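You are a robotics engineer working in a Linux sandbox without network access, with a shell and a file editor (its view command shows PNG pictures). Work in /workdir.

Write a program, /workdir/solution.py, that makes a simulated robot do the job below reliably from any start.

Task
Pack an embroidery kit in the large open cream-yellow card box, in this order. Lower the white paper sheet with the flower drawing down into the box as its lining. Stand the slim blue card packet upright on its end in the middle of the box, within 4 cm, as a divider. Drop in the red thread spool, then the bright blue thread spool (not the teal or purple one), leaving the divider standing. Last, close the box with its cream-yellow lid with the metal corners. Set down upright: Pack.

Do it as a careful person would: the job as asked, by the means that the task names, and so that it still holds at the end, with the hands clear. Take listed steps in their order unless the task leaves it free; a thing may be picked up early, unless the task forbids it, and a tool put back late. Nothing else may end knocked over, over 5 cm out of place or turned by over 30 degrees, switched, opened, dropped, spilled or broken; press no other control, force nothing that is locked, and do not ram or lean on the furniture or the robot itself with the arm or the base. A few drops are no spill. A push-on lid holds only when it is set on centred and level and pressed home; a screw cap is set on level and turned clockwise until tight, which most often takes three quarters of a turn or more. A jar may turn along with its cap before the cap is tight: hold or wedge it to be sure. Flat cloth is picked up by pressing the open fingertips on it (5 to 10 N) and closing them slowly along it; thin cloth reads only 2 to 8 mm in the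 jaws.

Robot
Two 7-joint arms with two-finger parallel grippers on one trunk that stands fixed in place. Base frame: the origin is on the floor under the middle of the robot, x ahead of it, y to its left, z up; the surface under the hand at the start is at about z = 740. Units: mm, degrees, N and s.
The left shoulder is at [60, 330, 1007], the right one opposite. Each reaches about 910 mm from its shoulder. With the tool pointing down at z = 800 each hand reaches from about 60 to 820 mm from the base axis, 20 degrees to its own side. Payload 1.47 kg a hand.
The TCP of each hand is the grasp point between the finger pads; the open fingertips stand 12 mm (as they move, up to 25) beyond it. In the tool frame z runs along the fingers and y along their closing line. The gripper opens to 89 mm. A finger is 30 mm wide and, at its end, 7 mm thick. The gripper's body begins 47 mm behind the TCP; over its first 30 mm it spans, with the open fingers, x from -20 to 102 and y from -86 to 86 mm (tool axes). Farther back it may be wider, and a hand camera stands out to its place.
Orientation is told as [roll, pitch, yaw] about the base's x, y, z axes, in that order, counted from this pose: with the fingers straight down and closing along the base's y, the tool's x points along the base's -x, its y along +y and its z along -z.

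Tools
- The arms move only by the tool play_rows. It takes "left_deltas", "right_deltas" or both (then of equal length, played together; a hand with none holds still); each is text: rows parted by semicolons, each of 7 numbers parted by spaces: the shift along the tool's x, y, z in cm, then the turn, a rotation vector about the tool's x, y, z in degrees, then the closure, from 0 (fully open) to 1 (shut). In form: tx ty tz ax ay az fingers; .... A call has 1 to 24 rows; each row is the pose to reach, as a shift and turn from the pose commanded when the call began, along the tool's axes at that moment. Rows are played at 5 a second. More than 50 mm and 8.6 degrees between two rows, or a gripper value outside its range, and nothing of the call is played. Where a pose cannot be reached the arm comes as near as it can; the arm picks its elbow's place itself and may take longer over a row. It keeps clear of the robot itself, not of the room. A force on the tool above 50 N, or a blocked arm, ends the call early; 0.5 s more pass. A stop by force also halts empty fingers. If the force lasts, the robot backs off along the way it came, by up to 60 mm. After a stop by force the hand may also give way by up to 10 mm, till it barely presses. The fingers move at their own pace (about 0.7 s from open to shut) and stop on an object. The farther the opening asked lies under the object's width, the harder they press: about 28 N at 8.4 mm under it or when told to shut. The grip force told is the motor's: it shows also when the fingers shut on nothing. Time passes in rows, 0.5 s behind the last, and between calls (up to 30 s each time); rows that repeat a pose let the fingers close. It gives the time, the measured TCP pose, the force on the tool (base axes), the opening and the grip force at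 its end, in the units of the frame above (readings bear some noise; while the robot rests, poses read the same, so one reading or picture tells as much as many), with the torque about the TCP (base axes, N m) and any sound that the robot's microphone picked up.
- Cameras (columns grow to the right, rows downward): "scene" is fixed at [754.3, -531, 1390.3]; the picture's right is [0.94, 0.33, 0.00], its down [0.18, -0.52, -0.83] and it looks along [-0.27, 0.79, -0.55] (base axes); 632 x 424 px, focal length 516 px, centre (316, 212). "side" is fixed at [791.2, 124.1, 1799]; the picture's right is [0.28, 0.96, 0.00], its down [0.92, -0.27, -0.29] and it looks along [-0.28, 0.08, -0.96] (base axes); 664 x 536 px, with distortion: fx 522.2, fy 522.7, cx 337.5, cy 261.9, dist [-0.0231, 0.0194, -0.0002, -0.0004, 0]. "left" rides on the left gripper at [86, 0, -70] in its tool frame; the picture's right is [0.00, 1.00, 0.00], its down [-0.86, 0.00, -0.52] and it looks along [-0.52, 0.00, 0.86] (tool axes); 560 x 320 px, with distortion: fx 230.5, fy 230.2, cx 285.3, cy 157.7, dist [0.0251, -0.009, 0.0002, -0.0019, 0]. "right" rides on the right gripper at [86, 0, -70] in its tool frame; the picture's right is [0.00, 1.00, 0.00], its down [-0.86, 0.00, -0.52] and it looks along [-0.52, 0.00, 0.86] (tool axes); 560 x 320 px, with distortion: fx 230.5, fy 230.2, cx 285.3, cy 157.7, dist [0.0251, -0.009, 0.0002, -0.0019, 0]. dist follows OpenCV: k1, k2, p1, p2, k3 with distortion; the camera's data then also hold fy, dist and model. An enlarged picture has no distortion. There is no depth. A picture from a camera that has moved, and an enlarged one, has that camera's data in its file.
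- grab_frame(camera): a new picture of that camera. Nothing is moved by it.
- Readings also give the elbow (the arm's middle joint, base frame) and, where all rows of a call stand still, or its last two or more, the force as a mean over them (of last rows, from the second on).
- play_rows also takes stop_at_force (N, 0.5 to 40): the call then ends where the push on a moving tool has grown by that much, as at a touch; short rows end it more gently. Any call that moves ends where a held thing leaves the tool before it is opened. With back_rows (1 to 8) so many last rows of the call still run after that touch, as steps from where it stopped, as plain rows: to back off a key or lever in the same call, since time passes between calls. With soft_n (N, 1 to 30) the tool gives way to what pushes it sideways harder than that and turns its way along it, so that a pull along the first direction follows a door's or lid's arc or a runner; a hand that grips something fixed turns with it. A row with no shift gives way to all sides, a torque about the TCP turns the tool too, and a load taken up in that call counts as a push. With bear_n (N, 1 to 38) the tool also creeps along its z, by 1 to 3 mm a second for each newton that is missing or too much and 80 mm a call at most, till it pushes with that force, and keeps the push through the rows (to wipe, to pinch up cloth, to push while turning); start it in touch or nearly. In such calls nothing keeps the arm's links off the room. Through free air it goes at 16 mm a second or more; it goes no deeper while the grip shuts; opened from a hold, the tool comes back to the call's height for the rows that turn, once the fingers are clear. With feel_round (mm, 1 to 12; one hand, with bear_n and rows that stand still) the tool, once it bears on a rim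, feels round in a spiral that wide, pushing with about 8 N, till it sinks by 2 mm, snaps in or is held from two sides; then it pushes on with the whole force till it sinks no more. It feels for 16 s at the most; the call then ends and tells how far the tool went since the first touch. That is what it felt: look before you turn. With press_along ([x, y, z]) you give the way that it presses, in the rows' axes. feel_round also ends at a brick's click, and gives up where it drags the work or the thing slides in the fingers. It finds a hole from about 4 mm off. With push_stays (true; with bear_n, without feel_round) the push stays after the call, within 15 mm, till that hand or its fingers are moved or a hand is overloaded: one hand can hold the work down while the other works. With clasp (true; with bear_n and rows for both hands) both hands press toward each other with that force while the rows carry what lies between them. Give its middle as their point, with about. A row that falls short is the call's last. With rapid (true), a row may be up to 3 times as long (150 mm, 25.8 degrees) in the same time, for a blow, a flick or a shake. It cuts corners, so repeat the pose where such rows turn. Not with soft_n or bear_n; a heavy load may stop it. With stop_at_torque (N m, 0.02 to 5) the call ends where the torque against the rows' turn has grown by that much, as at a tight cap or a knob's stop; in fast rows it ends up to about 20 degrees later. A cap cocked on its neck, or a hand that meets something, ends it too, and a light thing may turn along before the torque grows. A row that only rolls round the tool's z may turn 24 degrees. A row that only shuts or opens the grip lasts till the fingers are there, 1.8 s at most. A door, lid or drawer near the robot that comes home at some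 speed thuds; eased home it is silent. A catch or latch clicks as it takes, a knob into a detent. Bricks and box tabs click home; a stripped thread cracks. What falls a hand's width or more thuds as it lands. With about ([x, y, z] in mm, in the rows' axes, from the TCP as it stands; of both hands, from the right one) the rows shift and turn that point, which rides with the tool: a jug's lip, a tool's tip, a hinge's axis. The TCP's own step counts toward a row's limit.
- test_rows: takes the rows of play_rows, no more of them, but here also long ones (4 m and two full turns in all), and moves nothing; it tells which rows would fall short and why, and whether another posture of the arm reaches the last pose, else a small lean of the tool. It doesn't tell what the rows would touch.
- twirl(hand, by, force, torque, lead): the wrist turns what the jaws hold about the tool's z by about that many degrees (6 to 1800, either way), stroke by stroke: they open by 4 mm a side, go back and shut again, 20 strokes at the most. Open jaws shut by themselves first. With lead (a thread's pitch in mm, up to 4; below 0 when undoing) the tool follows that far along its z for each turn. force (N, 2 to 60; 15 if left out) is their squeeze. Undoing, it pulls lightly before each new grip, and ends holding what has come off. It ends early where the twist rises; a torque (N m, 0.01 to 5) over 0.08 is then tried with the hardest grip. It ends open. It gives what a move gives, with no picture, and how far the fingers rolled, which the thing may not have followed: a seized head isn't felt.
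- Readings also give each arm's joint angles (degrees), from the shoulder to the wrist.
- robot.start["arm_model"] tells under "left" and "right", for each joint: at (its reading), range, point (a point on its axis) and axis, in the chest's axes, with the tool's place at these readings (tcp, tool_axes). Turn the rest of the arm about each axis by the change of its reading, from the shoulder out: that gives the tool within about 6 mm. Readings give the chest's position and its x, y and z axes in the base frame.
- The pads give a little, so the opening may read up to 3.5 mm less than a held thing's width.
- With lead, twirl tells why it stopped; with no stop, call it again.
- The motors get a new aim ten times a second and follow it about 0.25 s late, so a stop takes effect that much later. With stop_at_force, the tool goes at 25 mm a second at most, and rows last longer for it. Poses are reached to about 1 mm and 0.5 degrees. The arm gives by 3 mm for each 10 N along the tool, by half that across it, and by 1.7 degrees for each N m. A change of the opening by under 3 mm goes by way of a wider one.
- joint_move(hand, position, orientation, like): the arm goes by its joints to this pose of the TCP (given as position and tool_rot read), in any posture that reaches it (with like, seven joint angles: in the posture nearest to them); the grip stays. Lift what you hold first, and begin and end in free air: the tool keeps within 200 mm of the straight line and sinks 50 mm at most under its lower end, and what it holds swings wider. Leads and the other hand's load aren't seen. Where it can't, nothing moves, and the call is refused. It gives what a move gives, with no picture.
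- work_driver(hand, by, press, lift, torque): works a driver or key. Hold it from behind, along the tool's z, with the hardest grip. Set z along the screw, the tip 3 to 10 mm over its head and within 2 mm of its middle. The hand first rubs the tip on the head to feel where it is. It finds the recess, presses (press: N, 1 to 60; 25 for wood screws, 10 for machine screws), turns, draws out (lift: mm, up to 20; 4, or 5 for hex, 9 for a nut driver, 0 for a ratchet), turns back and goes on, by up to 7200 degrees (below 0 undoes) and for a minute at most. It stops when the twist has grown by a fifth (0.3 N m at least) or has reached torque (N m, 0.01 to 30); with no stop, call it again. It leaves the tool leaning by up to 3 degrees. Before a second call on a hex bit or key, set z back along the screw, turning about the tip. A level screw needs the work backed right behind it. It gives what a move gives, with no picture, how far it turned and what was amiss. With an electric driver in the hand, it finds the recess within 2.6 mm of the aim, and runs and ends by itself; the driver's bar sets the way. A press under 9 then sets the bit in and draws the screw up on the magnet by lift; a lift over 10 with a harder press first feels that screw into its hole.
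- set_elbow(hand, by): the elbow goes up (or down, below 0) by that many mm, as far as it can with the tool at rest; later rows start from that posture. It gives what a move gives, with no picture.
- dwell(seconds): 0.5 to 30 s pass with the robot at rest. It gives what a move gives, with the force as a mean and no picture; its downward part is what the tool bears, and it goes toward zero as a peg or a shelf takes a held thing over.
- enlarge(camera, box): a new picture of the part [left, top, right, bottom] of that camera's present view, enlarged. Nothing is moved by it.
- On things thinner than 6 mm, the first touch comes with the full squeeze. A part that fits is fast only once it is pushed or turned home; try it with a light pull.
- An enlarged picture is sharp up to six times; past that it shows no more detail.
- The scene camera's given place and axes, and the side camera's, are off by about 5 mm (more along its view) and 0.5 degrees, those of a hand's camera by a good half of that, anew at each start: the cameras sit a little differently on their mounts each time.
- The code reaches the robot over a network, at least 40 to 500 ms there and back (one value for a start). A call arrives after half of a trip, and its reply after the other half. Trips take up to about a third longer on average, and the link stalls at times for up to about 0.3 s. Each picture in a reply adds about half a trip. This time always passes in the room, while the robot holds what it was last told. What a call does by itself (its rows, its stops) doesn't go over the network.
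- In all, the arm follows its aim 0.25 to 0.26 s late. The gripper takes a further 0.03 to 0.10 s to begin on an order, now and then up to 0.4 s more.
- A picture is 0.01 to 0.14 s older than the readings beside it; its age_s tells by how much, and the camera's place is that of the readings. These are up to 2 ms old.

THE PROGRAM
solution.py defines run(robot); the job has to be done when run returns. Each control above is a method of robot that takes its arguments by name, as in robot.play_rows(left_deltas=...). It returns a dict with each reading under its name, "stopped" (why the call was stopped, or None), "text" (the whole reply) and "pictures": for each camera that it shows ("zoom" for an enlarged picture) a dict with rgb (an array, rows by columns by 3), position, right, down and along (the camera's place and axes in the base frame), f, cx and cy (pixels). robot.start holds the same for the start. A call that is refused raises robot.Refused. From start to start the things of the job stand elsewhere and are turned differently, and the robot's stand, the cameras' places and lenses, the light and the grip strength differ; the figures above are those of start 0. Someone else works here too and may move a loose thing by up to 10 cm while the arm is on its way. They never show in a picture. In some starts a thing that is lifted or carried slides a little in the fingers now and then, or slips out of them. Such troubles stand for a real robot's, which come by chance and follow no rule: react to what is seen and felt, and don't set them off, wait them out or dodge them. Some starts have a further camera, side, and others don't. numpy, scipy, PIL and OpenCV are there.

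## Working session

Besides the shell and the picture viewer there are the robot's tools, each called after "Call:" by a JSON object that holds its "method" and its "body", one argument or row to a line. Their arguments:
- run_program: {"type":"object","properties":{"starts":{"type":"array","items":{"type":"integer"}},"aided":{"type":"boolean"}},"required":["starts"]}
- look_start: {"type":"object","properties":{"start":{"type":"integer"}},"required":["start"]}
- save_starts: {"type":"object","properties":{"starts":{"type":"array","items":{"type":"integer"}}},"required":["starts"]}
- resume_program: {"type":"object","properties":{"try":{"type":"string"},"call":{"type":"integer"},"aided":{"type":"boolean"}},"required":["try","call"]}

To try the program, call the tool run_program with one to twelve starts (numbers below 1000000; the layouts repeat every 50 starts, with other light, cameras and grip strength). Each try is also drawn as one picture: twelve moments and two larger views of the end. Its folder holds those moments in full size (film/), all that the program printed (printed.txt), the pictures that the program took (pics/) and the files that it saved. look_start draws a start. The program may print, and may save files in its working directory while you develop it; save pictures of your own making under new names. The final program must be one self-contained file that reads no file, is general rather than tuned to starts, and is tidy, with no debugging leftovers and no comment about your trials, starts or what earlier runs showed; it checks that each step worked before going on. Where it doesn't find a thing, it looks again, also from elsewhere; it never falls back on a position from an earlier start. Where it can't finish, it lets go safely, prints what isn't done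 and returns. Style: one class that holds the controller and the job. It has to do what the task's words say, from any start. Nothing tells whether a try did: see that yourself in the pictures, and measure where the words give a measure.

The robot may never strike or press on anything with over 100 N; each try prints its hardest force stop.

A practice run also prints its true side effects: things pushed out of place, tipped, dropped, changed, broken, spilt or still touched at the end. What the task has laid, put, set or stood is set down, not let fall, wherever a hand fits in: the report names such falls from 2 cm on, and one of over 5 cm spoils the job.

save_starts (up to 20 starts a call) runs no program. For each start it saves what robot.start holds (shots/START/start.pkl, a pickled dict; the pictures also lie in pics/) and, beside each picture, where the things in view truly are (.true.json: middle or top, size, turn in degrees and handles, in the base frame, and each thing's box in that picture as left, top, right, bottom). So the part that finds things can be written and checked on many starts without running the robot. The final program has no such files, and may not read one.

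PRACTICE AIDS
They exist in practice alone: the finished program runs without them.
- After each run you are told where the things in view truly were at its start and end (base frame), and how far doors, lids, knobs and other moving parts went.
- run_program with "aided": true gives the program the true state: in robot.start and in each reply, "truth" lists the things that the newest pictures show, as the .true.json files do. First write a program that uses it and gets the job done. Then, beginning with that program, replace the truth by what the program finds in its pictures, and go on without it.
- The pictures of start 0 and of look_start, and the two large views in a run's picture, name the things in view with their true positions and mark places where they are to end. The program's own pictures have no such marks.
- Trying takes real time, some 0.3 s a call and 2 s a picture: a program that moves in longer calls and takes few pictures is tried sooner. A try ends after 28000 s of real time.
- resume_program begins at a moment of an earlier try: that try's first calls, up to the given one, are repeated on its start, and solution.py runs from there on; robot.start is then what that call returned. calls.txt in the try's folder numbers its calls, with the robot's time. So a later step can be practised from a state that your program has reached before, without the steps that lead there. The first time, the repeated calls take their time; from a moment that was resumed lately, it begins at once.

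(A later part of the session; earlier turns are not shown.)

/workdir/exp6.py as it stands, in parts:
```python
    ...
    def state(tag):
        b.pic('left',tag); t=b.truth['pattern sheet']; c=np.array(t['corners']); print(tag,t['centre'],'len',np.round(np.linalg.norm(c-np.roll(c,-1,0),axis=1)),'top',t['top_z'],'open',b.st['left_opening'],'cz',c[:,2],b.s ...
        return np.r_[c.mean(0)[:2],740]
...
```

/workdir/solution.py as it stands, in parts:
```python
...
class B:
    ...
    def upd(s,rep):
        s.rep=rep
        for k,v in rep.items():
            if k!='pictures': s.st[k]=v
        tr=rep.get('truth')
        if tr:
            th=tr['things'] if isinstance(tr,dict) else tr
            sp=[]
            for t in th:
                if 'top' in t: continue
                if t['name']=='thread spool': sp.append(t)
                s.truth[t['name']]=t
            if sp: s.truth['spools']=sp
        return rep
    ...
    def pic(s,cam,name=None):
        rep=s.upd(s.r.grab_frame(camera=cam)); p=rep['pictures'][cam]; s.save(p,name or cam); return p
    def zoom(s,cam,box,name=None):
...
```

View /workdir/runs/010_start9/film.png

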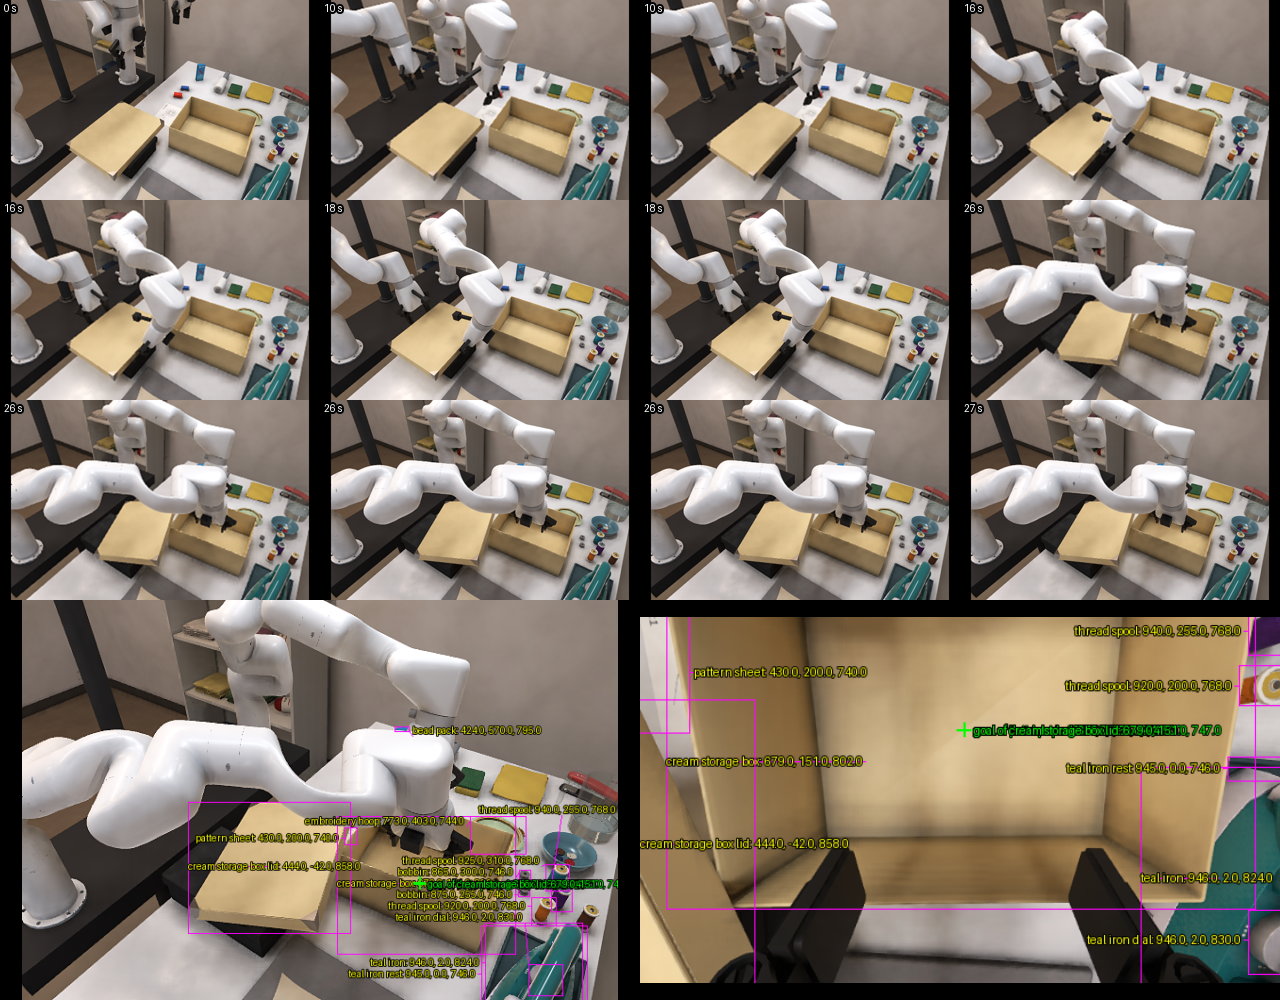

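```bash
mkdir -p /workdir/src && cd /workdir/src && cat > 00_head.py <<'EOF'
"""Packs an embroidery kit: lining sheet, divider, red spool, blue spool, lid.

Lengths are in mm, angles in degrees, forces in N, all in the base frame.
A pose is a position and a rotation matrix. The left hand places the contents;
both hands clasp the lid between them.
"""
from itertools import product
from types import SimpleNamespace as Record

import cv2
import numpy as np
from scipy.optimize import least_squares
from scipy.spatial.transform import Rotation

UP = np.array([0.0, 0.0, 1.0])
DOWNWARD = np.diag([1.0, -1.0, -1.0])


def vec(*values):
    return np.array(values, float)


def unit(v):
    return v / max(np.linalg.norm(v), 1e-9)


def turned(rotation_vector):
    return Rotation.from_rotvec(rotation_vector, degrees=True).as_matrix()


def yawed(angle):
    c, s = np.cos(np.radians(angle)), np.sin(np.radians(angle))
    return np.array([[c, -s, 0.0], [s, c, 0.0], [0.0, 0.0, 1.0]])


def azimuth(v):
    return np.degrees(np.arctan2(v[1], v[0]))


def wrapped(angle, period=360):
    return (angle + period / 2) % period - period / 2


def excess(value, limit, scale):
    """A cost that is zero up to the limit and grows with the square beyond it."""
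    return (max(value - limit, 0.0) / scale) ** 2


class KitPacker:
    """The controller and the job."""

    HANDS = ("left", "right")
    TABLE = 740.0
    FLOOR = 744.0
    RIM = 864.0
    WALL = 3.0
    TRAVEL = 990.0
    OPEN = 89.0
    REACH = 628.0
    SQUEEZE = 14.0
    SPOOLS = ("red spool", "blue spool")
    SIZE = {
        "box": vec(230, 299, 124),
        "lid": vec(238, 307, 32),
        "sheet": vec(105, 148, 1),
        "packet": vec(44, 20, 110),
        "red spool": vec(56, 30, 30),
        "blue spool": vec(56, 30, 30),
    }

    def __init__(self, robot):
        self.robot = robot
        self.state = dict(robot.start)
        self.gap = {hand: self.OPEN for hand in self.HANDS}
        chest = np.array(robot.start["chest position"], float)
        self.shoulder = {hand: chest + robot.start["arm_model"][hand]["point"][0] for hand in self.HANDS}
        self.things = {}
        self.done = []

EOF
cat > 10_arm.py <<'EOF'
    # ------------------------------------------------------------------ the arms

    def call(self, control, **arguments):
        reply = getattr(self.robot, control)(**arguments)
        self.state.update(reply)
        return reply

    def pose(self, hand):
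        turn = Rotation.from_euler("xyz", self.state[hand + "_tool_rot"], degrees=True).as_matrix()
        return np.array(self.state[hand + "_position"], float), turn @ yawed(180) @ DOWNWARD

    def force(self, hand):
        return np.array(self.state[hand + "_ft_force"], float)

    @staticmethod
    def tool(heading, pitch=0.0):
        """Fingers down, the camera's side facing the heading, the fingers pitched toward that side."""
        return yawed(heading) @ DOWNWARD @ turned([0, pitch, 0])

    @staticmethod
    def lean_and_heading(R):
        """Splits a tool rotation into its lean from the vertical (a rotation vector) and its heading."""
        axis = np.cross(-UP, R[:, 2])
        lean = unit(axis) * np.degrees(np.arctan2(np.linalg.norm(axis), -R[2, 2]))
        return lean, azimuth(turned(-lean) @ R[:, 0])

    def posture(self, hand, p, R):
        """Shoulder-to-wrist distance, wrist roll and wrist bend at a pose, with the elbow up."""
        upper, fore, kink = 297.7, 351.2, np.radians(12.75)
        z = R[:, 2]
        flange = p - 247 * z - self.shoulder[hand]
        forearm = unit(flange)
        for _ in range(4):
            offset = unit(forearm - (forearm @ z) * z)
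            wrist = flange - 76 * offset
            distance = np.linalg.norm(wrist)
            line = wrist / distance
            dip = kink + np.arccos(np.clip((fore**2 + distance**2 - upper**2) / (2 * fore * distance), -1, 1))
            forearm = line * np.cos(dip) + unit(line[2] * line - UP) * np.sin(dip)
        return distance, azimuth(offset @ R), np.degrees(np.arccos(np.clip(forearm @ z, -1, 1)))

    def strain(self, hand, p, R):
        """A cost that grows as a pose nears the arm's limits."""
        distance, roll, bend = self.posture(hand, p, R)
        return (excess(distance, 600, 10) + excess(distance, 636, 1) + excess(-distance, -260, 15)
                + excess(abs(roll), 135, 10) + excess(abs(roll), 166, 1) + excess(-bend, -22, 5))

    def within_reach(self, hand, p, R):
        """The rotation, leaned away from the shoulder as far as it takes to reach the position."""
        axis = unit(np.cross(p - self.shoulder[hand], UP))
        for lean in range(45):
            leaned = turned(axis * lean) @ R
            if self.posture(hand, p, leaned)[0] <= self.REACH:
                break
        return leaned

    def line(self, hand, p, R, gap, step):
        """Rows from the present pose to another one, turning the way that the wrist's range allows."""
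        p0, R0 = self.pose(hand)
        lean0, heading0 = self.lean_and_heading(R0)
        lean, heading = self.lean_and_heading(R)
        turn = wrapped(heading - heading0)
        if abs(turn) > 5 or np.linalg.norm((p - p0)[:2]) > 50:
            roll = self.state[hand + "_joint angles"][6] * (1 if hand == "left" else -1)
            roll += turn - wrapped(azimuth(p - self.shoulder[hand]) - azimuth(p0 - self.shoulder[hand]))
            turn += 360 * round((self.posture(hand, p, R)[1] - roll) / 360)
        count = max(np.linalg.norm(p - p0) / step, np.hypot(turn, np.linalg.norm(lean - lean0)) / 7.5, 1)
        return [(p0 + (p - p0) * k, turned(lean0 + (lean - lean0) * k) @ self.tool(heading0 + turn * k), gap)
                for k in np.linspace(0, 1, int(np.ceil(count)) + 1)[1:]]

    def play(self, rows, **options):
        """Plays (position, rotation, opening) rows for each hand given; tells why the call stopped."""
        for hand, poses in rows.items():
            p0, R0 = self.pose(hand)
            options[hand + "_deltas"] = ";".join(
                " ".join("%.4f" % value for value in (
                    *((p - p0) @ R0 / 10), *Rotation.from_matrix(R0.T @ R).as_rotvec(degrees=True),
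                    1 - gap / self.OPEN))
                for p, R, gap in poses)
            self.gap[hand] = poses[-1][2]
        return self.call("play_rows", **options)["stopped"]

    def move(self, goals, gap=None, step=40.0, **options):
        """Moves the hands straight to their (position, rotation) goals; tells why they stopped short."""
        for _ in range(6):
            rows = {hand: self.line(hand, p, R, self.gap[hand] if gap is None else gap, step)
                    for hand, (p, R) in goals.items()}
            count = max(map(len, rows.values()))
            stopped = self.play({hand: (poses + poses[-1:] * count)[:min(count, 24)]
                                 for hand, poses in rows.items()}, **options)
            if stopped:
                return stopped
            if count <= 24 and all(np.linalg.norm(self.pose(hand)[0] - goals[hand][0]) < 6 for hand in goals):
                return None
        raise RuntimeError("an arm cannot reach where it has to go")

    def go(self, p, R=None, hand="left", **options):
        return self.move({hand: (p, self.pose(hand)[1] if R is None else R)}, **options)

    def grip(self, gap, rows=1, hand="left"):
        """Brings the fingers to an opening in so many rows, with the hand at rest."""
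        p, R = self.pose(hand)
        self.play({hand: [(p, R, g) for g in np.linspace(self.gap[hand], gap, rows + 1)[1:]] + [(p, R, gap)]})

    def rise(self, height, hand="left", **options):
        p, R = self.pose(hand)
        if p[2] < height - 5:
            p[2] = height
            return self.go(p, self.within_reach(hand, p, R), hand, **options)
        return None

    def travel(self, p, R, hand="left", **options):
        """Goes up, across and down to a pose, leaning the tool where the arm is too short otherwise."""
        here = self.pose(hand)[0]
        stopped = None
        if np.linalg.norm((p - here)[:2]) > 30 or (self.pose(hand)[1].T @ R).trace() < 2.8:
            stopped = self.rise(self.TRAVEL, hand, **options)
            if p[2] < self.TRAVEL and not stopped:
                above = vec(p[0], p[1], self.TRAVEL)
                stopped = self.go(above, self.within_reach(hand, above, R), hand, **options)
        return stopped or self.go(p, self.within_reach(hand, p, R), hand, **options)

    def park(self, hand):
        side = 1 if hand == "left" else -1
        self.travel(vec(430, 440 * side, 1120), self.tool(15 * side, 15), hand, gap=self.OPEN)

    # ------------------------------------------------------------------ room for the hand

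    @staticmethod
    def fingertip(gap):
        """How far the fingertips stand beyond the TCP at an opening."""
        return np.interp(gap, [20, 36, 45, 54, 62, 70, 80, 89], [25, 24.4, 23.5, 22.3, 20.8, 18.8, 15.8, 12.2])

    def hand_points(self, gap):
        """Points on the gripper, its camera and the wrist, in the tool frame."""
        tip, knuckle = self.fingertip(gap), gap / 2 + 14
        elbow, low = np.interp(gap, [0, 45, 89], [54, 73, 87]), np.interp(gap, [0, 45, 89], [-32, -40, -50])
        blocks = [(-15, 15, gap / 2, knuckle, -25, tip), (-15, 15, knuckle, (knuckle + elbow) / 2, low, low + 15),
                  (-15, 15, elbow - 1, elbow, low - 40, low), (-38, 38, 0, 53, -150, -47), (-57, -33, 0, 17, -123, -83),
                  (76, 110, 0, 14, -98, -63), (38, 80, 0, 8, -120, -88)]
        points = np.array([point for block in blocks for point in product(
            *(np.linspace(a, b, 2 + int((b - a) / spacing)) for a, b, spacing in
              zip(block[::2], block[1::2], (14, 14, 30))))])
        return np.vstack([points, points * vec(1, -1, 1)])

    def prisms(self, without=(), hollow=False):
        """The known things as upright prisms (middle, turn, half sizes, top); the box solid or as walls."""
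        prisms = []
        for name, thing in self.things.items():
            if name in without or name == "sheet":
                continue
            turn = yawed(thing.yaw)
            half = np.abs(turn.T @ thing.R) @ self.SIZE[name] / 2
            if name == "box" and hollow:
                for axis, sign in product((0, 1), (-1, 1)):
                    middle = thing.p + turn[:, axis] * sign * (half[axis] - self.WALL + 200)
                    prisms.append((middle, turn, vec(200, 200), self.RIM))
            else:
                prisms.append((thing.p, turn, half[:2] + (vec(12, 0) if name == "lid" else 0), thing.p[2] + half[2]))
        return prisms

    @staticmethod
    def clearance(points, prisms):
        """The least distance from points to prisms; below zero where they overlap."""
        least = 99.0
        for middle, turn, half, top in prisms:
            beyond = np.column_stack([np.abs((points - middle) @ turn[:, :2]) - half, points[:, 2] - top])
            distance = np.linalg.norm(np.maximum(beyond, 0), axis=1) + np.minimum(beyond.max(axis=1), 0)
            least = min(least, distance.min())
        return least

    def choose(self, options, gap, prisms, what):
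        """The cheapest of some left-hand poses, counting their own cost, strain and lack of room."""
        points = self.hand_points(gap)
        best, least = None, 150.0
        for option in sorted(options, key=lambda option: option.cost):
            if option.cost >= least:
                break
            cost = option.cost + self.strain("left", option.p, option.R)
            if cost < least:
                room = self.clearance(option.p + points @ option.R.T, prisms)
                cost += excess(-room, -16, 3) + excess(-room, -6, 0.6)
                if cost < least:
                    best, least = Record(**{**vars(option), "cost": cost, "room": room}), cost
        if best is None:
            raise RuntimeError("the hand has no room to " + what)
        return best

EOF
cat > 20_eye.py <<'EOF'
    # ------------------------------------------------------------------ looking

    def view_pose(self, hand, target, distance, slant=0.0, swivel=0.0):
        """A pose whose camera has the target a little above the middle of its picture."""
        heading = azimuth(target - self.shoulder[hand]) + swivel
        for pitch in np.arange(21 + slant, 70, 3):
            R = self.tool(heading, pitch)
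            p = target - R @ (vec(86, 0, -70) + distance * vec(-0.358, 0, 0.934))
            if self.posture(hand, p, R)[0] <= self.REACH:
                break
        return p, R

    def picture(self, camera):
        return self.call("grab_frame", camera=camera)["pictures"][camera]

    def survey(self):
        for target, distance in ((vec(470, 440, 760), 470), (vec(680, 150, 800), 470), (vec(380, -20, 835), 420)):
            self.travel(*self.view_pose("left", target, distance), gap=0)
            self.spot(list(self.SIZE), "survey")

    def see(self, name):
        """Looks for a thing from where the hand is; tells how far it is from where it was."""
        before = self.things[name]
        if not self.spot([name], name):
            self.find(name)
            return np.inf
        return np.linalg.norm(self.things[name].p - before.p) + abs(wrapped(self.things[name].yaw - before.yaw, 180))

    def find(self, name):
        self.travel(*self.view_pose("left", self.things[name].p, 400))
        if not self.spot([name], "find"):
            raise RuntimeError("the %s is not to be seen" % name)

EOF
cat > 30_job.py <<'EOF'
    # ------------------------------------------------------------------ the contents

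    def in_box(self, name):
        box, thing = self.things["box"], self.things[name]
        return bool(np.all(np.abs((thing.p - box.p) @ box.R)[:2] < self.SIZE["box"][:2] / 2) and thing.p[2] < self.RIM - 40)

    def box_point(self, x, y, height):
        box = self.things["box"]
        return vec(box.p[0], box.p[1], height) + box.R @ vec(x, y, 0)

    def hover(self, name, plan, height, **options):
        """Brings the hand over a planned pose, planning anew until the named thing stays where it was."""
        for _ in range(5):
            chosen = plan()
            stopped = self.travel(chosen.p + UP * height(chosen), chosen.R, **options)
            if stopped:
                return None
            if self.see(name) < 15:
                again = plan()
                if np.linalg.norm(again.p - chosen.p) < 30 and (again.R.T @ chosen.R).trace() > 2.8:
                    return again
        raise RuntimeError("the %s does not stay in one place" % name)

    def descend(self, p, R, guarded, **options):
        """Goes down to a pose, the last part gently and stopping at a touch; tells whether it got there."""
        return not (self.go(p + UP * guarded, self.within_reach("left", p + UP * guarded, R), step=20, **options)
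                    or self.go(p, R, step=5, stop_at_force=6))

    def plan_pinch(self):
        sheet = self.things["sheet"]
        options = [Record(p=sheet.p + yawed(sheet.yaw) @ vec(shift, 0, 13), R=self.tool(sheet.yaw + flip + skew),
                          cost=(shift / 8) ** 2 + (skew / 6) ** 2)
                   for flip, skew, shift in product((0, 180), range(-24, 25, 6), range(-24, 25, 6))]
        return self.choose(options, self.OPEN, self.prisms(), "pinch the sheet")

    def pinch(self, grasp, gap):
        """Presses the open fingertips on the sheet and gathers it into a loose bow, which leaves no fold."""
        if not self.descend(grasp.p + UP * 7, grasp.R, 25):
            return False
        if not self.go(grasp.p - UP * 13, grasp.R, step=3, stop_at_force=3):
            return False
        p, R = self.pose("left")
        self.play({"left": [(p, R, self.OPEN)] * 2}, bear_n=8)
        p, R = self.pose("left")
        self.play({"left": [(p + UP * (self.fingertip(g) - self.fingertip(self.OPEN)), R, g)
                            for g in np.linspace(self.OPEN, gap, 11)[1:]]}, bear_n=8)
        p, R = self.pose("left")
        self.play({"left": [(p + UP * z, R, gap - 22 * np.interp(z, [6, 14, 24, 45], [0, 0.25, 0.55, 1]))
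                            for z in (3, 6, 10, 14, 19, 24, 30, 36, 45, 60, 80)]})
        return True

    def plan_lining(self, hold):
        box = self.things["box"]
        options = []
        for turn, pitch, x, y in product(range(0, 360, 15), (0, 10, 15, 20), (-20, -10, 0, 10, 20), (-24, 0, 24)):
            R = self.tool(box.yaw + turn, pitch)
            middle = self.box_point(x, y, self.FLOOR + 27 + 0.6 * pitch)
            options.append(Record(p=middle - yawed(box.yaw + turn) @ hold, R=R, cost=(
                (wrapped(turn + azimuth(hold * 0 + vec(1, 0, 0)), 180) / 10) ** 2 + (pitch / 10) ** 2 + (x / 10) ** 2 + (y / 24) ** 2)))
        return self.choose(options, self.OPEN, self.prisms(hollow=True), "lower the sheet into the box")

    def line_box(self):
        for gap in (56, 52, 46, 40):
            grasp = self.hover("sheet", self.plan_pinch, lambda grasp: 130, gap=self.OPEN)
            if grasp and self.pinch(grasp, gap):
                hold = (self.things["sheet"].p - grasp.p) @ yawed(azimuth(grasp.R[:, 0])) * vec(1, 1, 0)
                self.rise(self.TRAVEL, step=20)
                self.spot([], "held sheet")
                place = self.hover("box", lambda: self.plan_lining(hold), lambda place: self.TRAVEL - place.p[2], step=25)
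                if place:
                    self.descend(place.p + UP * 30, place.R, 40)
                    p, R = self.pose("left")
                    self.play({"left": [(p - UP * 30 * k, R, self.gap["left"] + (self.OPEN - self.gap["left"]) * k)
                                        for k in np.linspace(0, 1, 9)[1:]]}, stop_at_force=6)
            self.rise(self.TRAVEL, gap=self.OPEN)
            self.see("sheet")
            if self.in_box("sheet"):
                return
        raise RuntimeError("the sheet does not get into the box")

    def plan_divider(self, pitch, hold):
        box = self.things["box"]
        options = [Record(p=self.box_point(0, 0, self.FLOOR) - yawed(box.yaw + turn) @ hold,
                          R=self.tool(box.yaw + turn, pitch), cost=(wrapped(turn, 180) / 20) ** 2)
                   for turn in range(0, 360, 10)]
        return self.choose(options, 60, self.prisms(("packet",), hollow=True), "stand the packet in the box")

    def plan_packet(self):
        packet = self.things["packet"]
        options = []
        for pitch in (0, 5, 10, 15, 20, -10):
            hold = vec(0, 0, -93)
            try:
                cost = self.plan_divider(pitch, hold).cost + (pitch / 12) ** 2
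            except RuntimeError:
                continue
            options += [Record(p=packet.p + UP * 38, R=self.tool(packet.yaw + flip, pitch), cost=cost, pitch=pitch, hold=hold)
                        for flip in (0, 180)]
        return self.choose(options, 70, self.prisms(("packet",), self.in_box("packet")), "grasp the packet")

    def holds(self, width):
        return abs(self.state["left_opening"] - width) < 7 and self.state["left_gripper_force"] > 8

    def stand_divider(self):
        for _ in range(4):
            grasp = self.hover("packet", self.plan_packet, lambda grasp: 90, gap=70)
            if grasp and self.descend(grasp.p, grasp.R, 50):
                self.grip(14, rows=6)
                self.grip(0)
                if self.holds(20) and not self.rise(self.TRAVEL, step=20):
                    self.spot([], "held packet")
                    place = self.hover("box", lambda: self.plan_divider(grasp.pitch, grasp.hold),
                                       lambda place: self.TRAVEL - place.p[2], step=25)
                    if place and self.descend(place.p + UP * 12, place.R, 30):
                        self.go(place.p - UP * 12, place.R, step=1.5, stop_at_force=3)
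            self.grip(30, rows=6)
            self.grip(60, rows=2)
            self.rise(self.TRAVEL - 40, step=20)
            self.see("packet")
            if self.in_box("packet"):
                return
        raise RuntimeError("the packet does not stand in the box")

    def plan_spool(self, name):
        spool = self.things[name]
        options = []
        for flip, pitch, gap in product((0, 180), (0, 10, 20, -10, 30), (56,)):
            R = self.tool(spool.yaw + flip, pitch)
            depth = -R[2, 2] * self.fingertip(26) + abs(R[2, 0]) * 15
            p = spool.p + UP * (depth - 12.5)
            options.append(Record(p=p - R[:, 2] * vec(1, 1, 0) * 10, R=R, cost=((pitch - 8) / 10) ** 2))
        return self.choose(options, 56, self.prisms((name,), self.in_box(name)), "grasp the " + name)

    def plan_drop(self, name):
        box = self.things["box"]
        options = []
        for x, y, turn, pitch, fall in product((-60, -30, 0, 30, 60), (-95, -80, -65, 65, 80, 95), range(0, 360, 15),
                                               (0, 15, 30), (0, 15, 30)):
            options.append(Record(p=self.box_point(x, y, self.FLOOR + 31 + 0.3 * pitch + fall), R=self.tool(box.yaw + turn, pitch),
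                                  cost=(pitch / 15) ** 2 + (fall / 8) ** 2 + (x / 60) ** 2 + ((abs(y) - 85) / 20) ** 2))
        return self.choose(options, 46, self.prisms((name,), hollow=True), "put the %s into the box" % name)

    def drop_spool(self, name):
        for _ in range(4):
            grasp = self.hover(name, lambda: self.plan_spool(name), lambda grasp: 110, gap=56)
            if grasp and self.descend(grasp.p, grasp.R, 45):
                self.grip(22, rows=4)
                self.grip(0)
                if self.holds(27) and not self.rise(self.TRAVEL, step=25):
                    self.spot([], "held spool")
                    place = self.hover("box", lambda: self.plan_drop(name), lambda place: self.TRAVEL - place.p[2], step=30)
                    if place:
                        self.descend(place.p, place.R, 110)
            self.grip(44, rows=5)
            self.rise(self.TRAVEL, step=20)
            self.see(name)
            if self.in_box(name):
                return
        raise RuntimeError("the %s does not get into the box" % name)

EOF
cat > 40_lid.py <<'EOF'
    # ------------------------------------------------------------------ the lid
    # A lid pose is the middle of its skirt's lower edge and its rotation.

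    def clasp_poses(self, side, offset, pitch, gap):
        """Both hands' poses in the lid's frame, the left one on the side with that azimuth."""
        poses = {}
        for hand, outward in zip(self.HANDS, (side, side + 180)):
            R = self.tool(outward + 180, pitch)
            touch = (yawed(outward) @ vec(self.SIZE["lid"][side // 90 % 2] / 2 + gap, 0, 19)
                     + yawed(side) @ vec(0, offset, 0))
            poses[hand] = (touch - R @ vec(15, 0, self.fingertip(self.OPEN)), R)
        return poses

    @staticmethod
    def riding(poses, p, R):
        return {hand: (p + R @ q, R @ Q) for hand, (q, Q) in poses.items()}

    def plan_clasp(self):
        lid, box = self.things["lid"], self.things["box"]
        start, end = lid.p - lid.R[:, 2] * 16, self.box_point(0, 0, self.RIM + 30)
        points, prisms = self.hand_points(self.OPEN), self.prisms(("lid",))
        nearest = wrapped(box.yaw - lid.yaw, 180)
        options = []
        for side, offset, pitch, turn in product((0, 90, 180, 270), (-45, -30, 0, 30, 45), (14, 20, 30),
                                                 (nearest, nearest - np.copysign(180, nearest))):
            if abs(turn) > 125:
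                continue
            poses = self.clasp_poses(side, offset, pitch, 0)
            way = [(start, lid.R)] + [(vec(*(start + (end - start) * k)[:2], end[2]), yawed(lid.yaw + turn * k))
                                      for k in np.linspace(0, 1, 4)]
            cost = sum(max(self.strain(hand, *self.riding(poses, *pose)[hand]) for pose in way) for hand in self.HANDS)
            room = min(self.clearance(p + points @ R.T, prisms)
                       for p, R in self.riding(self.clasp_poses(side, offset, pitch, 8), start, lid.R).values())
            cost += (offset / 35) ** 2 + ((pitch - 22) / 8) ** 2 + excess(-room, -8, 2)
            options.append(Record(side=side, offset=offset, pitch=pitch, turn=turn, cost=cost, room=room))
        return min(options, key=lambda option: option.cost)

    def squeeze(self):
        across = unit(self.pose("left")[0] - self.pose("right")[0])
        return (self.force("left") - self.force("right")) @ across / 2

    def carry(self, clasp, p, R, step=15.0, turn=2.5, **options):
        """Takes the clasped lid straight to a pose; tells why it stopped short."""
        p0, R0 = clasp.p, clasp.R
        swing = Rotation.from_matrix(R @ R0.T).as_rotvec(degrees=True)
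        count = int(np.ceil(max(np.linalg.norm(p - p0) / step, np.linalg.norm(swing) / turn, 1)))
        way = [(p0 + (p - p0) * k, turned(swing * k) @ R0) for k in np.linspace(0, 1, count + 1)[1:]]
        for first in range(0, count, 8):
            poses = [self.riding(clasp.hands, *pose) for pose in way[first:first + 8]]
            stopped = self.play({hand: [(*both[hand], self.OPEN) for both in poses] for hand in self.HANDS},
                                bear_n=self.SQUEEZE, clasp=True, **options)
            clasp.p, clasp.R = way[first:first + 8][-1]
            miss = np.mean([self.pose(hand)[0] - poses[-1][hand][0] for hand in self.HANDS], axis=0)
            clasp.p = clasp.p + miss
            self.note("carry", clasp.p, miss, self.squeeze(), np.linalg.norm(self.pose("left")[0] - self.pose("right")[0]), stopped)
            if self.squeeze() < self.SQUEEZE / 3:
                return "the lid is not held"
            if stopped or np.linalg.norm(miss) > 8:
                return stopped or "the arms fall short"
        return None

    def take_lid(self):
        for hand in self.HANDS:
            self.travel(*self.view_pose(hand, self.box_point(0, 0, self.RIM), 330), hand)
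            self.spot(["box"], "box for lid", hand)
            self.park(hand)
        plan = self.plan_clasp()
        self.note(plan)
        for gap, height in ((25, 150), (14, 45), (9, 0)):
            lid = self.things["lid"]
            base = lid.p - lid.R[:, 2] * 16
            goals = self.riding(self.clasp_poses(plan.side, plan.offset, plan.pitch, gap), base + UP * height, lid.R)
            self.move({hand: (p, self.within_reach(hand, p, R)) for hand, (p, R) in goals.items()}, gap=self.OPEN,
                      step=40 if height else 10)
            if height:
                for hand in self.HANDS:
                    self.spot(["lid"], "lid hover", hand)
        self.move(self.riding(self.clasp_poses(plan.side, plan.offset, plan.pitch, 4), base, lid.R), step=5)
        self.play({hand: [(*self.pose(hand), self.OPEN)] * 8 for hand in self.HANDS}, bear_n=self.SQUEEZE, clasp=True)
        for hand in self.HANDS:
            self.spot(["lid"], "lid clasped", hand)
        lid = self.things["lid"]
        base = lid.p - lid.R[:, 2] * 16
        across = lid.R @ yawed(plan.side)[:, 0]
        base += across * ((self.pose("left")[0] + self.pose("right")[0]) / 2 - base).dot(across)
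        hands = {hand: ((self.pose(hand)[0] - base) @ lid.R, lid.R.T @ self.pose(hand)[1]) for hand in self.HANDS}
        return Record(p=base, R=lid.R, hands=hands, plan=plan, yaw=lid.yaw + plan.turn)

    def nest(self, clasp, flip):
        """Hooks one corner of the lid over the box, draws the box into that corner, and lowers the lid."""
        box = self.things["box"]
        level = yawed(clasp.yaw + wrapped(box.yaw - clasp.yaw, 180))
        rim = self.box_point(0, 0, self.RIM)
        x, y = (level[:, axis] * np.sign(level[:, axis] @ vec(-1, flip, 0)) for axis in (0, 1))
        half = self.SIZE["lid"] / 2
        slope = (x / half[0] + y / half[1]) * 9
        tilted = turned(np.degrees(np.cross(UP, slope))) @ level
        corner = x + y
        steps = ((rim + corner * 8 + UP * 30, tilted, dict(step=6, turn=1)),
                 (rim + corner * 8 + UP * 4, tilted, dict(step=3, stop_at_force=6)),
                 (rim - corner * 7 + UP * 4, tilted, dict(step=2.5)),
                 (rim - corner * 7.5 - UP * 13, level, dict(step=1.5, turn=0.5, stop_at_force=8)),
                 (rim - corner * 7 - UP * 33, level, dict(step=2, stop_at_force=8)))
        for p, R, options in steps:
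            stopped = self.carry(clasp, p, R, **options)
            self.spot(["lid", "box"], "nest", "scene")
            if stopped:
                break
        return clasp.p[2] < self.RIM - 25

    def close_box(self):
        clasp = self.take_lid()
        stopped = (self.carry(clasp, vec(*clasp.p[:2], self.RIM + 30), clasp.R, step=10)
                   or self.carry(clasp, self.box_point(0, 0, self.RIM + 30), yawed(clasp.yaw)))
        if stopped:
            raise RuntimeError(stopped)
        for camera in ("left", "right", "scene"):
            self.spot(["box"], "lid over box", camera)
        seated = self.nest(clasp, -1)
        self.note("seated", seated)
        across = unit(self.pose("left")[0] - self.pose("right")[0])
        self.move({hand: (self.pose(hand)[0] + across * sign * 14, self.pose(hand)[1])
                   for hand, sign in zip(self.HANDS, (1, -1))}, step=4)
        for hand in self.HANDS:
            self.rise(self.TRAVEL, hand)
        self.park("right")
        self.find("lid")

EOF
cat > 50_run.py <<'EOF'
    # ------------------------------------------------------------------ the job

    def work(self):
        self.park("right")
        self.survey()
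        self.line_box()
        self.stand_divider()
        for name in self.SPOOLS:
            self.drop_spool(name)
        self.close_box()
        self.park("left")


def run(robot):
    KitPacker(robot).work()
EOF
cat > ../dev_aided.py <<'EOF'

import pickle, time, traceback
NAMES={'cream storage box':'box','cream storage box lid':'lid','pattern sheet':'sheet','bead pack':'packet'}
class Dev(KitPacker):
    def __init__(s,robot):
        super().__init__(robot); s.log=open('log.txt','w'); s.n=0; s.truth={}; s.raw={}; s.calls=0
        s.read(robot.start)
    def note(s,*a):
        with np.printoptions(precision=1,suppress=True,linewidth=200):
            print('%6.1f'%s.state['t'],*[round(float(v),1) if isinstance(v,(float,np.floating)) else v for v in a],file=s.log,flush=True)
    def read(s,rep):
        tr=rep.get('truth')
        if not tr: return set()
        seen=set(); sp=[]
        for t in (tr['things'] if isinstance(tr,dict) else tr):
            if 'top' in t: continue
            if t['name']=='thread spool':
                if t['centre'][0]<860 and abs(t['size'][2]-56)<1.5 and abs(t['size'][0]-30)<1.5: sp.append(t)
            elif t['name'] in NAMES: s.put(NAMES[t['name']],t); seen.add(NAMES[t['name']])
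        if len(sp)==2:
            for n,t in zip(s.SPOOLS,sp): s.put(n,t); seen.add(n)
        elif len(sp)==1 and 'red spool' in s.truth:
            n=min(s.SPOOLS,key=lambda n:np.linalg.norm(s.truth[n].p-sp[0]['centre']))
            if getattr(s,'cur',None) in s.SPOOLS and np.linalg.norm(s.truth[n].p-sp[0]['centre'])>8: n=s.cur
            s.put(n,sp[0]); seen.add(n)
        return seen
    def put(s,n,t):
        p=np.array(t['centre'],float)
        if n=='sheet':
            c=np.array(t['corners']); e=c[0]-c[3]+c[1]-c[2]; yaw=azimuth(e); p=np.r_[c.mean(0)[:2],c[:,2].min()]; tilt=t['top_z']-p[2]
        elif n in s.SPOOLS: yaw=-(t['yaw']+90); tilt=t['tilt']
        else: yaw=t['yaw']; tilt=t['tilt']
        old=s.truth.get(n)
        if old is None or np.linalg.norm(old.p-p)>2.5 or abs(wrapped(old.yaw-yaw))>2.5 or abs(old.tilt-tilt)>2.5: s.note('   TRUE',n,p,yaw,'tilt',tilt)
        s.truth[n]=Record(p=p,yaw=yaw,R=yawed(yaw),tilt=tilt); s.raw[n]=t
    def call(s,control,**a):
        rep=super().call(control,**a); s.calls+=1
        s.seen=s.read(rep)
        if rep.get('stopped'): s.note('  stop',rep['stopped'][:90],s.pose('left')[0],s.force('left'),'open',s.state['left_opening'])
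        for line in rep.get('text','').split('\n'):
            if any(w in line.lower() for w in ('sound','heard','short','thud')): s.note('  text',line[:160])
        return rep
    def choose(s,o,g,pr,what):
        t=time.process_time(); b=super().choose(o,g,pr,what)
        if what!='stand the packet in the box' or s.gap['left']==0:
            l,h=s.lean_and_heading(b.R); s.note(' plan',what,b.p,'head',h,'lean',np.linalg.norm(l),'cost',b.cost,'room',b.room,np.array(s.posture('left',b.p,b.R)),'cpu',time.process_time()-t)
        return b
    def keep(s,pic,cam,tag):
        s.n+=1
        pickle.dump(dict(pic=pic,cam=cam,tag=tag,truth={k:vars(v) for k,v in s.truth.items()},raw=s.raw,seen=s.seen,state={k:v for k,v in s.state.items() if k not in('pictures','arm_model','truth','text')}),open('v%02d_%s_%s.pkl'%(s.n,tag.replace(' ','-'),cam),'wb'))
    def spot(s,names,tag,cam='left'):
        pic=s.picture(cam); s.keep(pic,cam,tag)
        h=cam if cam!='scene' else 'left'
        s.note('look',tag,cam,'call',s.calls,s.pose(h)[0],'open',s.state[h+'_opening'],'q',np.round(s.state[h+'_joint angles']).astype(int))
        ok=True
        for n in names:
            if n in s.seen or tag=='survey' and n in s.truth: s.things[n]=s.truth[n]
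            else: ok=False
        return ok
    def drop_spool(s,n):
        s.cur=n; super().drop_spool(n); s.cur=None
def run(robot):
    d=Dev(robot)
    try: d.work()
    except Exception as e:
        d.note(traceback.format_exc()); print('FAILED',repr(e))
    print('end t',d.state['t'])
EOF
cd /workdir && cat src/*.py dev_aided.py > solution.py && cat > t4.py <<'EOF'
import pickle,sys,time
exec(open('solution.py').read())
import os; os.makedirs('/tmp/x',exist_ok=True); os.chdir('/tmp/x')
import json,glob
for sid in map(int,sys.argv[1:]):
    st=pickle.load(open(f'/workdir/shots/{sid}/start.pkl','rb'))
    st['truth']=json.load(open(f'/workdir/shots/{sid}/pics/000_side.true.json'))['things']
    d=Dev(Record(start=st)); d.log=sys.stdout
    if len(d.truth)<6: d.read({'truth':json.load(open(f'/workdir/shots/{sid}/pics/000_scene.true.json'))['things']})
    d.things=dict(d.truth); print('start',sid)
    try:
        d.plan_pinch(); d.plan_lining(vec(0,0,0)); g=d.plan_packet(); d.gap['left']=0; pl=d.plan_divider(g.pitch,g.hold)
        yaw=d.lean_and_heading(pl.R)[1]; d.things['packet']=Record(p=d.box_point(0,0,799),yaw=yaw,R=yawed(yaw))
        for n in d.SPOOLS:
            d.plan_spool(n); pl=d.plan_drop(n); yaw=d.lean_and_heading(pl.R)[1]; d.things[n]=Record(p=pl.p*vec(1,1,0)+UP*759,yaw=yaw,R=yawed(yaw))
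        t=time.time(); d.note(d.plan_clasp(),time.time()-t)
    except Exception as e: print('ERR',repr(e))
EOF
python3 t4.py 0 1 9 10 38 | cut -c1-200
```

```text
start 0
   0.0  plan pinch the sheet [480.  299.8 753. ] head 4.1 lean 0.0 cost 0.0 room 34.3 [345.1   8.2  25.5] cpu 0.0
   0.0  plan lower the sheet into the box [740. 220. 777.] head 0.0 lean 10.0 cost 1.2 room 14.6 [571.6  11.3  41.7] cpu 0.0
   0.0  plan grasp the packet [566. 535. 833.] head -10.0 lean 5.0 cost 0.2 room 81.1 [457.1 -35.9  40.9] cpu 0.0
   0.0  plan stand the packet in the box [740. 220. 837.] head 0.0 lean 5.0 cost 0.0 room 46.0 [595.9   9.9  57.7] cpu 0.0
   0.0  plan grasp the red spool [450.  450.  767.3] head 15.0 lean 0.0 cost 0.6 room 20.3 [332.2  -2.1  27. ] cpu 0.0
   0.0  plan put the red spool into the box [710.  315.  794.5] head 105.0 lean 15.0 cost 9.0 room 10.0 [596.9 118.   65.7] cpu 4.1
   0.0  plan grasp the blue spool [450.  530.  767.3] head 15.0 lean 0.0 cost 0.6 room 99.0 [362.5 -12.2  29.1] cpu 0.0
   0.0  plan put the blue spool into the box [710. 140. 775.] head 120.0 lean 0.0 cost 9.2 room 7.1 [601.3 136.3  58.5] cpu 2.6
   0.0 namespace(side=90, offset=45, pitch=30, turn=0.0, cost=np.float64(7.19811066845946), room=99.0) 0.2
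start 1
   0.0  plan pinch the sheet [474.  249.3 753. ] head 16.1 lean 0.0 cost 6.2 room 12.2 [345.9  27.1  25.5] cpu 0.0
   0.0  plan lower the sheet into the box [729. 134. 777.] head 13.0 lean 10.0 cost 1.2 room 14.6 [585.1  35.2  45.6] cpu 0.0
   0.0  plan grasp the packet [428. 536. 833.] head -19.0 lean 5.0 cost 0.6 room 44.7 [339.2 -55.   34.7] cpu 0.0
   0.0  plan stand the packet in the box [729. 134. 837.] head 13.0 lean 5.0 cost 0.5 room 46.0 [606.8  31.4  60.6] cpu 0.0
   0.0  plan grasp the red spool [450.  400.  767.3] head 15.0 lean 0.0 cost 0.6 room 20.3 [320.4   4.8  26.2] cpu 0.0
   0.0  plan put the red spool into the box [678.4 219.8 794.5] head 118.0 lean 15.0 cost 9.0 room 10.0 [596.4 136.9  70.4] cpu 2.4
   0.0  plan grasp the blue spool [450.  480.  767.3] head 15.0 lean 0.0 cost 0.6 room 99.0 [342.1  -6.1  27.6] cpu 0.0
   0.0  plan put the blue spool into the box [678.4 219.8 794.5] head 118.0 lean 15.0 cost 12.2 room 8.0 [596.4 136.9  70.4] cpu 3.1
   0.0 namespace(side=90, offset=45, pitch=30, turn=13.0, cost=np.float64(157.89915929044244), room=99.0) 0.4
start 9
   0.0  plan pinch the sheet [430.  199.8 753. ] head -169.9 lean 0.0 cost 3.4 room 36.0 [ 316.3 -150.5   23.3] cpu 0.0
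   0.0  plan lower the sheet into the box [679. 151. 777.] head 95.0 lean 10.0 cost 1.2 room 14.6 [585.9 119.6  60.4] cpu 0.0
   0.0  plan grasp the packet [424. 570. 833.] head 47.0 lean 0.0 cost 0.0 room 90.1 [367.4  13.6  39.8] cpu 0.0
   0.0  plan stand the packet in the box [679. 151. 837.] head 95.0 lean 0.0 cost 0.0 room 36.1 [573.5 111.1  59.5] cpu 0.0
   0.0  plan grasp the red spool [400.  350.  767.3] head 15.0 lean 0.0 cost 0.6 room 20.3 [264.7  11.6  23.1] cpu 0.0
   0.0  plan put the red spool into the box [773.6 159.3 794.5] head 5.0 lean 15.0 cost 8.3 room 10.3 [599.9  24.2  43.5] cpu 3.8
   0.0  plan grasp the blue spool [400.  430.  767.3] head 15.0 lean 0.0 cost 0.6 room 99.0 [278.5  -1.4  23.8] cpu 0.0
   0.0  plan put the blue spool into the box [601.9 114.1 775. ] head -25.0 lean 0.0 cost 9.1 room 7.1 [507.5  -3.3  44. ] cpu 5.0
   0.0 namespace(side=0, offset=45, pitch=14, turn=np.float64(95.0), cost=np.float64(5.530628775202269), room=np.float64(14.026846943636285)) 0.8
start 10
   0.0  plan pinch the sheet [480.  249.8 753. ] head 4.1 lean 0.0 cost 0.0 room 58.4 [351.8  14.9  26. ] cpu 0.0
   0.0  plan lower the sheet into the box [769. 189. 777.] head -0.0 lean 10.0 cost 1.6 room 14.6 [606.1  13.4  48.3] cpu 0.0
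   0.0  plan grasp the packet [600. 477. 833.] head -110.0 lean 10.0 cost 1.5 room 81.9 [ 516.3 -133.3   58.7] cpu 0.0
   0.0  plan stand the packet in the box [769. 189. 837.] head -0.0 lean 10.0 cost 0.8 room 56.1 [609.1  13.1  54.7] cpu 0.0
   0.0  plan grasp the red spool [450.  400.  767.3] head 15.0 lean 0.0 cost 0.6 room 20.3 [320.4   4.8  26.2] cpu 0.0
   0.0  plan put the red spool into the box [739. 269. 775.] head -120.0 lean 0.0 cost 9.5 room 7.1 [ 606.  -114.9   59.5] cpu 2.9
   0.0  plan grasp the blue spool [450.  480.  767.3] head 15.0 lean 0.0 cost 0.6 room 99.0 [342.   -6.   27.6] cpu 0.0
   0.0  plan put the blue spool into the box [739. 269. 775.] head -120.0 lean 0.0 cost 9.5 room 7.1 [ 606.  -114.9   59.5] cpu 2.3
   0.0 namespace(side=90, offset=45, pitch=30, turn=0.0, cost=np.float64(21.131516523377623), room=99.0) 0.2
start 38
   0.0  plan pinch the sheet [480.  249.8 753. ] head -169.9 lean 0.0 cost 6.8 room 22.3 [ 351.5 -159.1   26. ] cpu 0.1
   0.0  plan lower the sheet into the box [740. 170. 777.] head 0.0 lean 10.0 cost 1.2 room 14.6 [581.9  16.1  43.6] cpu 0.0
   0.0  plan grasp the packet [584. 254. 833.] head -16.0 lean 5.0 cost 2.9 room 11.3 [437.3  -8.8  38.3] cpu 0.0
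   0.0  plan stand the packet in the box [740. 170. 837.] head 0.0 lean 5.0 cost 0.3 room 46.0 [605.8  14.2  59.7] cpu 0.0
   0.0  plan grasp the red spool [450.  400.  767.3] head 15.0 lean 0.0 cost 0.6 room 20.3 [320.3   4.8  26.2] cpu 0.0
   0.0  plan put the red spool into the box [710. 250. 775.] head -120.0 lean 0.0 cost 9.1 room 7.1 [ 579.  -113.    54.2] cpu 4.0
   0.0  plan grasp the blue spool [450.  480.  767.3] head 15.0 lean 0.0 cost 0.6 room 99.0 [341.9  -6.1  27.6] cpu 0.0
   0.0  plan put the blue spool into the box [710. 250. 775.] head -120.0 lean 0.0 cost 9.1 room 7.1 [ 579.  -113.    54.2] cpu 3.1
   0.0 namespace(side=90, offset=45, pitch=30, turn=0.0, cost=np.float64(2.8985116565099966), room=99.0) 0.2
```

```bash
cd /workdir && cat > t5.py <<'EOF'
import pickle,sys,time
exec(open('solution.py').read())
import os; os.chdir('/tmp/x')
import json,glob
for sid in map(int,sys.argv[1:]):
    st=pickle.load(open(f'/workdir/shots/{sid}/start.pkl','rb'))
    st['truth']=json.load(open(f'/workdir/shots/{sid}/pics/000_side.true.json'))['things']
    d=Dev(Record(start=st)); d.log=sys.stdout
    d.things={k:d.truth[k] for k in('lid','box')}; pl=d.plan_clasp(); lid,box=d.things['lid'],d.things['box']
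    print(sid,box.p,box.yaw,pl.side,pl.offset,pl.pitch,pl.turn,round(pl.cost),end=' ')
    ps=d.clasp_poses(pl.side,pl.offset,pl.pitch,0)
    for pose in ((lid.p-UP*16,lid.R),(d.box_point(0,0,894),yawed(pl.turn))):
        for h,(p,R) in d.riding(ps,*pose).items(): print(np.round(d.posture(h,p,R)).astype(int),end='')
    print()
EOF
python3 t5.py $(seq 0 39)
```

```text
0 [740. 220. 802.] 0.0 90 45 30 0.0 7 [ 273 -117   39][273 117  39][ 603 -113   81][621  79  63]
1 [729. 134. 802.] 13.0 90 45 30 13.0 158 [ 285 -113   35][270 122  44][ 509 -102   59][648  92  85]
2 [741.  58. 802.] -1.0 90 30 20 -1.0 1 [321 -87  31][282 113  43][599 -96  71][602  84  67]
3 [694. 172. 802.] -6.0 90 0 20 -6.0 1 [270 -99  36][270  99  36][ 612 -109   80][597  69  61]
4 [660. 212. 802.] -176.0 90 0 30 4.0 1 [ 268 -117   39][268 117  39][ 550 -114   72][606  84  63]
5 [755. 142. 802.] -176.0 90 45 30 4.0 11 [ 284 -113   35][270 122  44][ 579 -106   72][630  88  72]
6 [710. 131. 802.] -179.0 90 0 30 1.0 3 [ 280 -113   35][265 122  44][ 593 -107   75][613  87  67]
7 [740. 170. 802.] 0.0 90 45 30 0.0 3 [ 284 -113   35][270 122  44][ 591 -111   77][605  84  62]
8 [636. 159. 802.] 177.0 90 -30 20 -3.0 2 [250 -98  35][250  98  35][ 570 -107   71][578  74  59]
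9 [679. 151. 802.] 95.0 0 45 14 95.0 6 [ 577 -146   73][241 -80  34][506 -93  60][598  74  66]
10 [769. 189. 802.] 180.0 90 45 30 0.0 21 [ 285 -113   35][270 122  44][ 622 -109   83][637  79  69]
11 [690. 170. 802.] 0.0 90 0 30 0.0 1 [ 280 -113   35][265 122  44][ 586 -111   76][601  85  62]
12 [690. 170. 802.] 0.0 90 0 30 0.0 1 [ 280 -113   35][265 122  44][ 586 -111   76][600  85  62]
13 [690. 174. 802.] 3.0 90 0 30 3.0 3 [ 269 -117   39][269 117  39][ 573 -110   73][616  86  66]
14 [725. 139. 802.] 2.0 90 30 20 2.0 4 [257 -90  31][233 105  40][ 574 -101   69][619  79  69]
15 [667. 220. 802.] -176.0 90 0 30 4.0 15 [ 220 -115   39][220 115  39][ 559 -114   73][615  83  64]
16 [690. 120. 802.] 0.0 90 0 20 0.0 0 [305 -86  30][263 113  43][ 576 -101   70][601  80  65]
17 [669. 181. 802.] -1.0 90 0 20 -1.0 0 [284 -92  32][262 106  39][ 568 -108   71][597  74  62]
18 [697. 152. 802.] -86.0 180 30 20 -86.0 5 [313  97  35][555 155  76][539 -99  64][615  78  68]
19 [687. 123. 802.] 89.0 180 30 20 -91.0 6 [359  98  38][533 159  74][ 547 -101   66][579  76  60]
20 [748. 153. 802.] 12.0 90 45 30 12.0 852 [ 284 -113   35][270 122  44][ 535 -103   63][664  89  87]
21 [625. 132. 802.] -169.0 90 -30 30 11.0 3 [ 261 -112   34][246 122  44][ 493 -106   60][613  95  71]
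22 [698.  75. 802.] 168.0 90 30 20 -12.0 4 [279 -84  28][234 113  44][ 606 -107   78][523  73  51]
23 [639. 251. 802.] 88.0 0 30 20 88.0 4 [ 512 -153   71][ 303 -104   38][ 524 -114   69][591  62  57]
24 [690. 170. 802.] 0.0 90 0 30 0.0 1 [ 280 -113   35][265 122  44][ 586 -111   76][600  85  62]
25 [631. 185. 802.] 85.0 0 0 20 85.0 3 [ 528 -151   72][ 274 -103   38][ 542 -110   69][567  66  54]
26 [740. 170. 802.] 0.0 90 45 30 0.0 3 [ 285 -113   35][270 122  44][ 591 -111   77][605  84  62]
27 [740. 120. 802.] 0.0 90 45 20 0.0 2 [309 -86  30][267 113  43][ 581 -101   70][605  80  66]
28 [640. 170. 802.] 0.0 90 -30 20 0.0 2 [266 -91  32][243 105  40][ 563 -106   70][598  76  63]
29 [740. 220. 802.] 0.0 90 45 30 0.0 7 [ 274 -117   39][274 117  39][ 604 -113   81][621  79  63]
30 [690. 120. 802.] 0.0 90 0 20 0.0 0 [304 -86  30][262 113  43][ 576 -101   70][600  80  65]
31 [693. 194. 802.] 96.0 180 45 20 -84.0 7 [327  98  36][548 156  76][ 518 -102   63][621  76  68]
32 [661. 222. 802.] 175.0 90 0 20 -5.0 0 [270 -99  36][270  99  36][ 586 -114   77][592  66  58]
33 [690. 121. 802.] -97.0 0 0 14 83.0 3 [ 575 -147   73][245 -81  34][ 599 -100   74][601  65  64]
34 [666. 186. 802.] -176.0 90 -30 30 4.0 11 [ 249 -117   39][249 117  39][ 576 -110   74][630  84  69]
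35 [611. 161. 802.] 4.0 90 -45 20 4.0 2 [279 -92  32][257 106  39][ 532 -104   65][600  80  65]
36 [722. 145. 802.] 179.0 90 30 20 -1.0 1 [302 -93  33][281 106  39][ 585 -104   72][606  77  65]
37 [655. 189. 802.] 166.0 90 0 14 -14.0 10 [228 -84  36][228  84  36][ 603 -114   78][559  53  55]
38 [740. 170. 802.] 0.0 90 45 30 0.0 3 [ 284 -113   35][270 122  44][ 591 -111   77][605  84  62]
39 [679. 150. 802.] 162.0 90 30 14 -18.0 5 [265 -78  33][235  94  39][ 610 -115   80][530  51  51]
```

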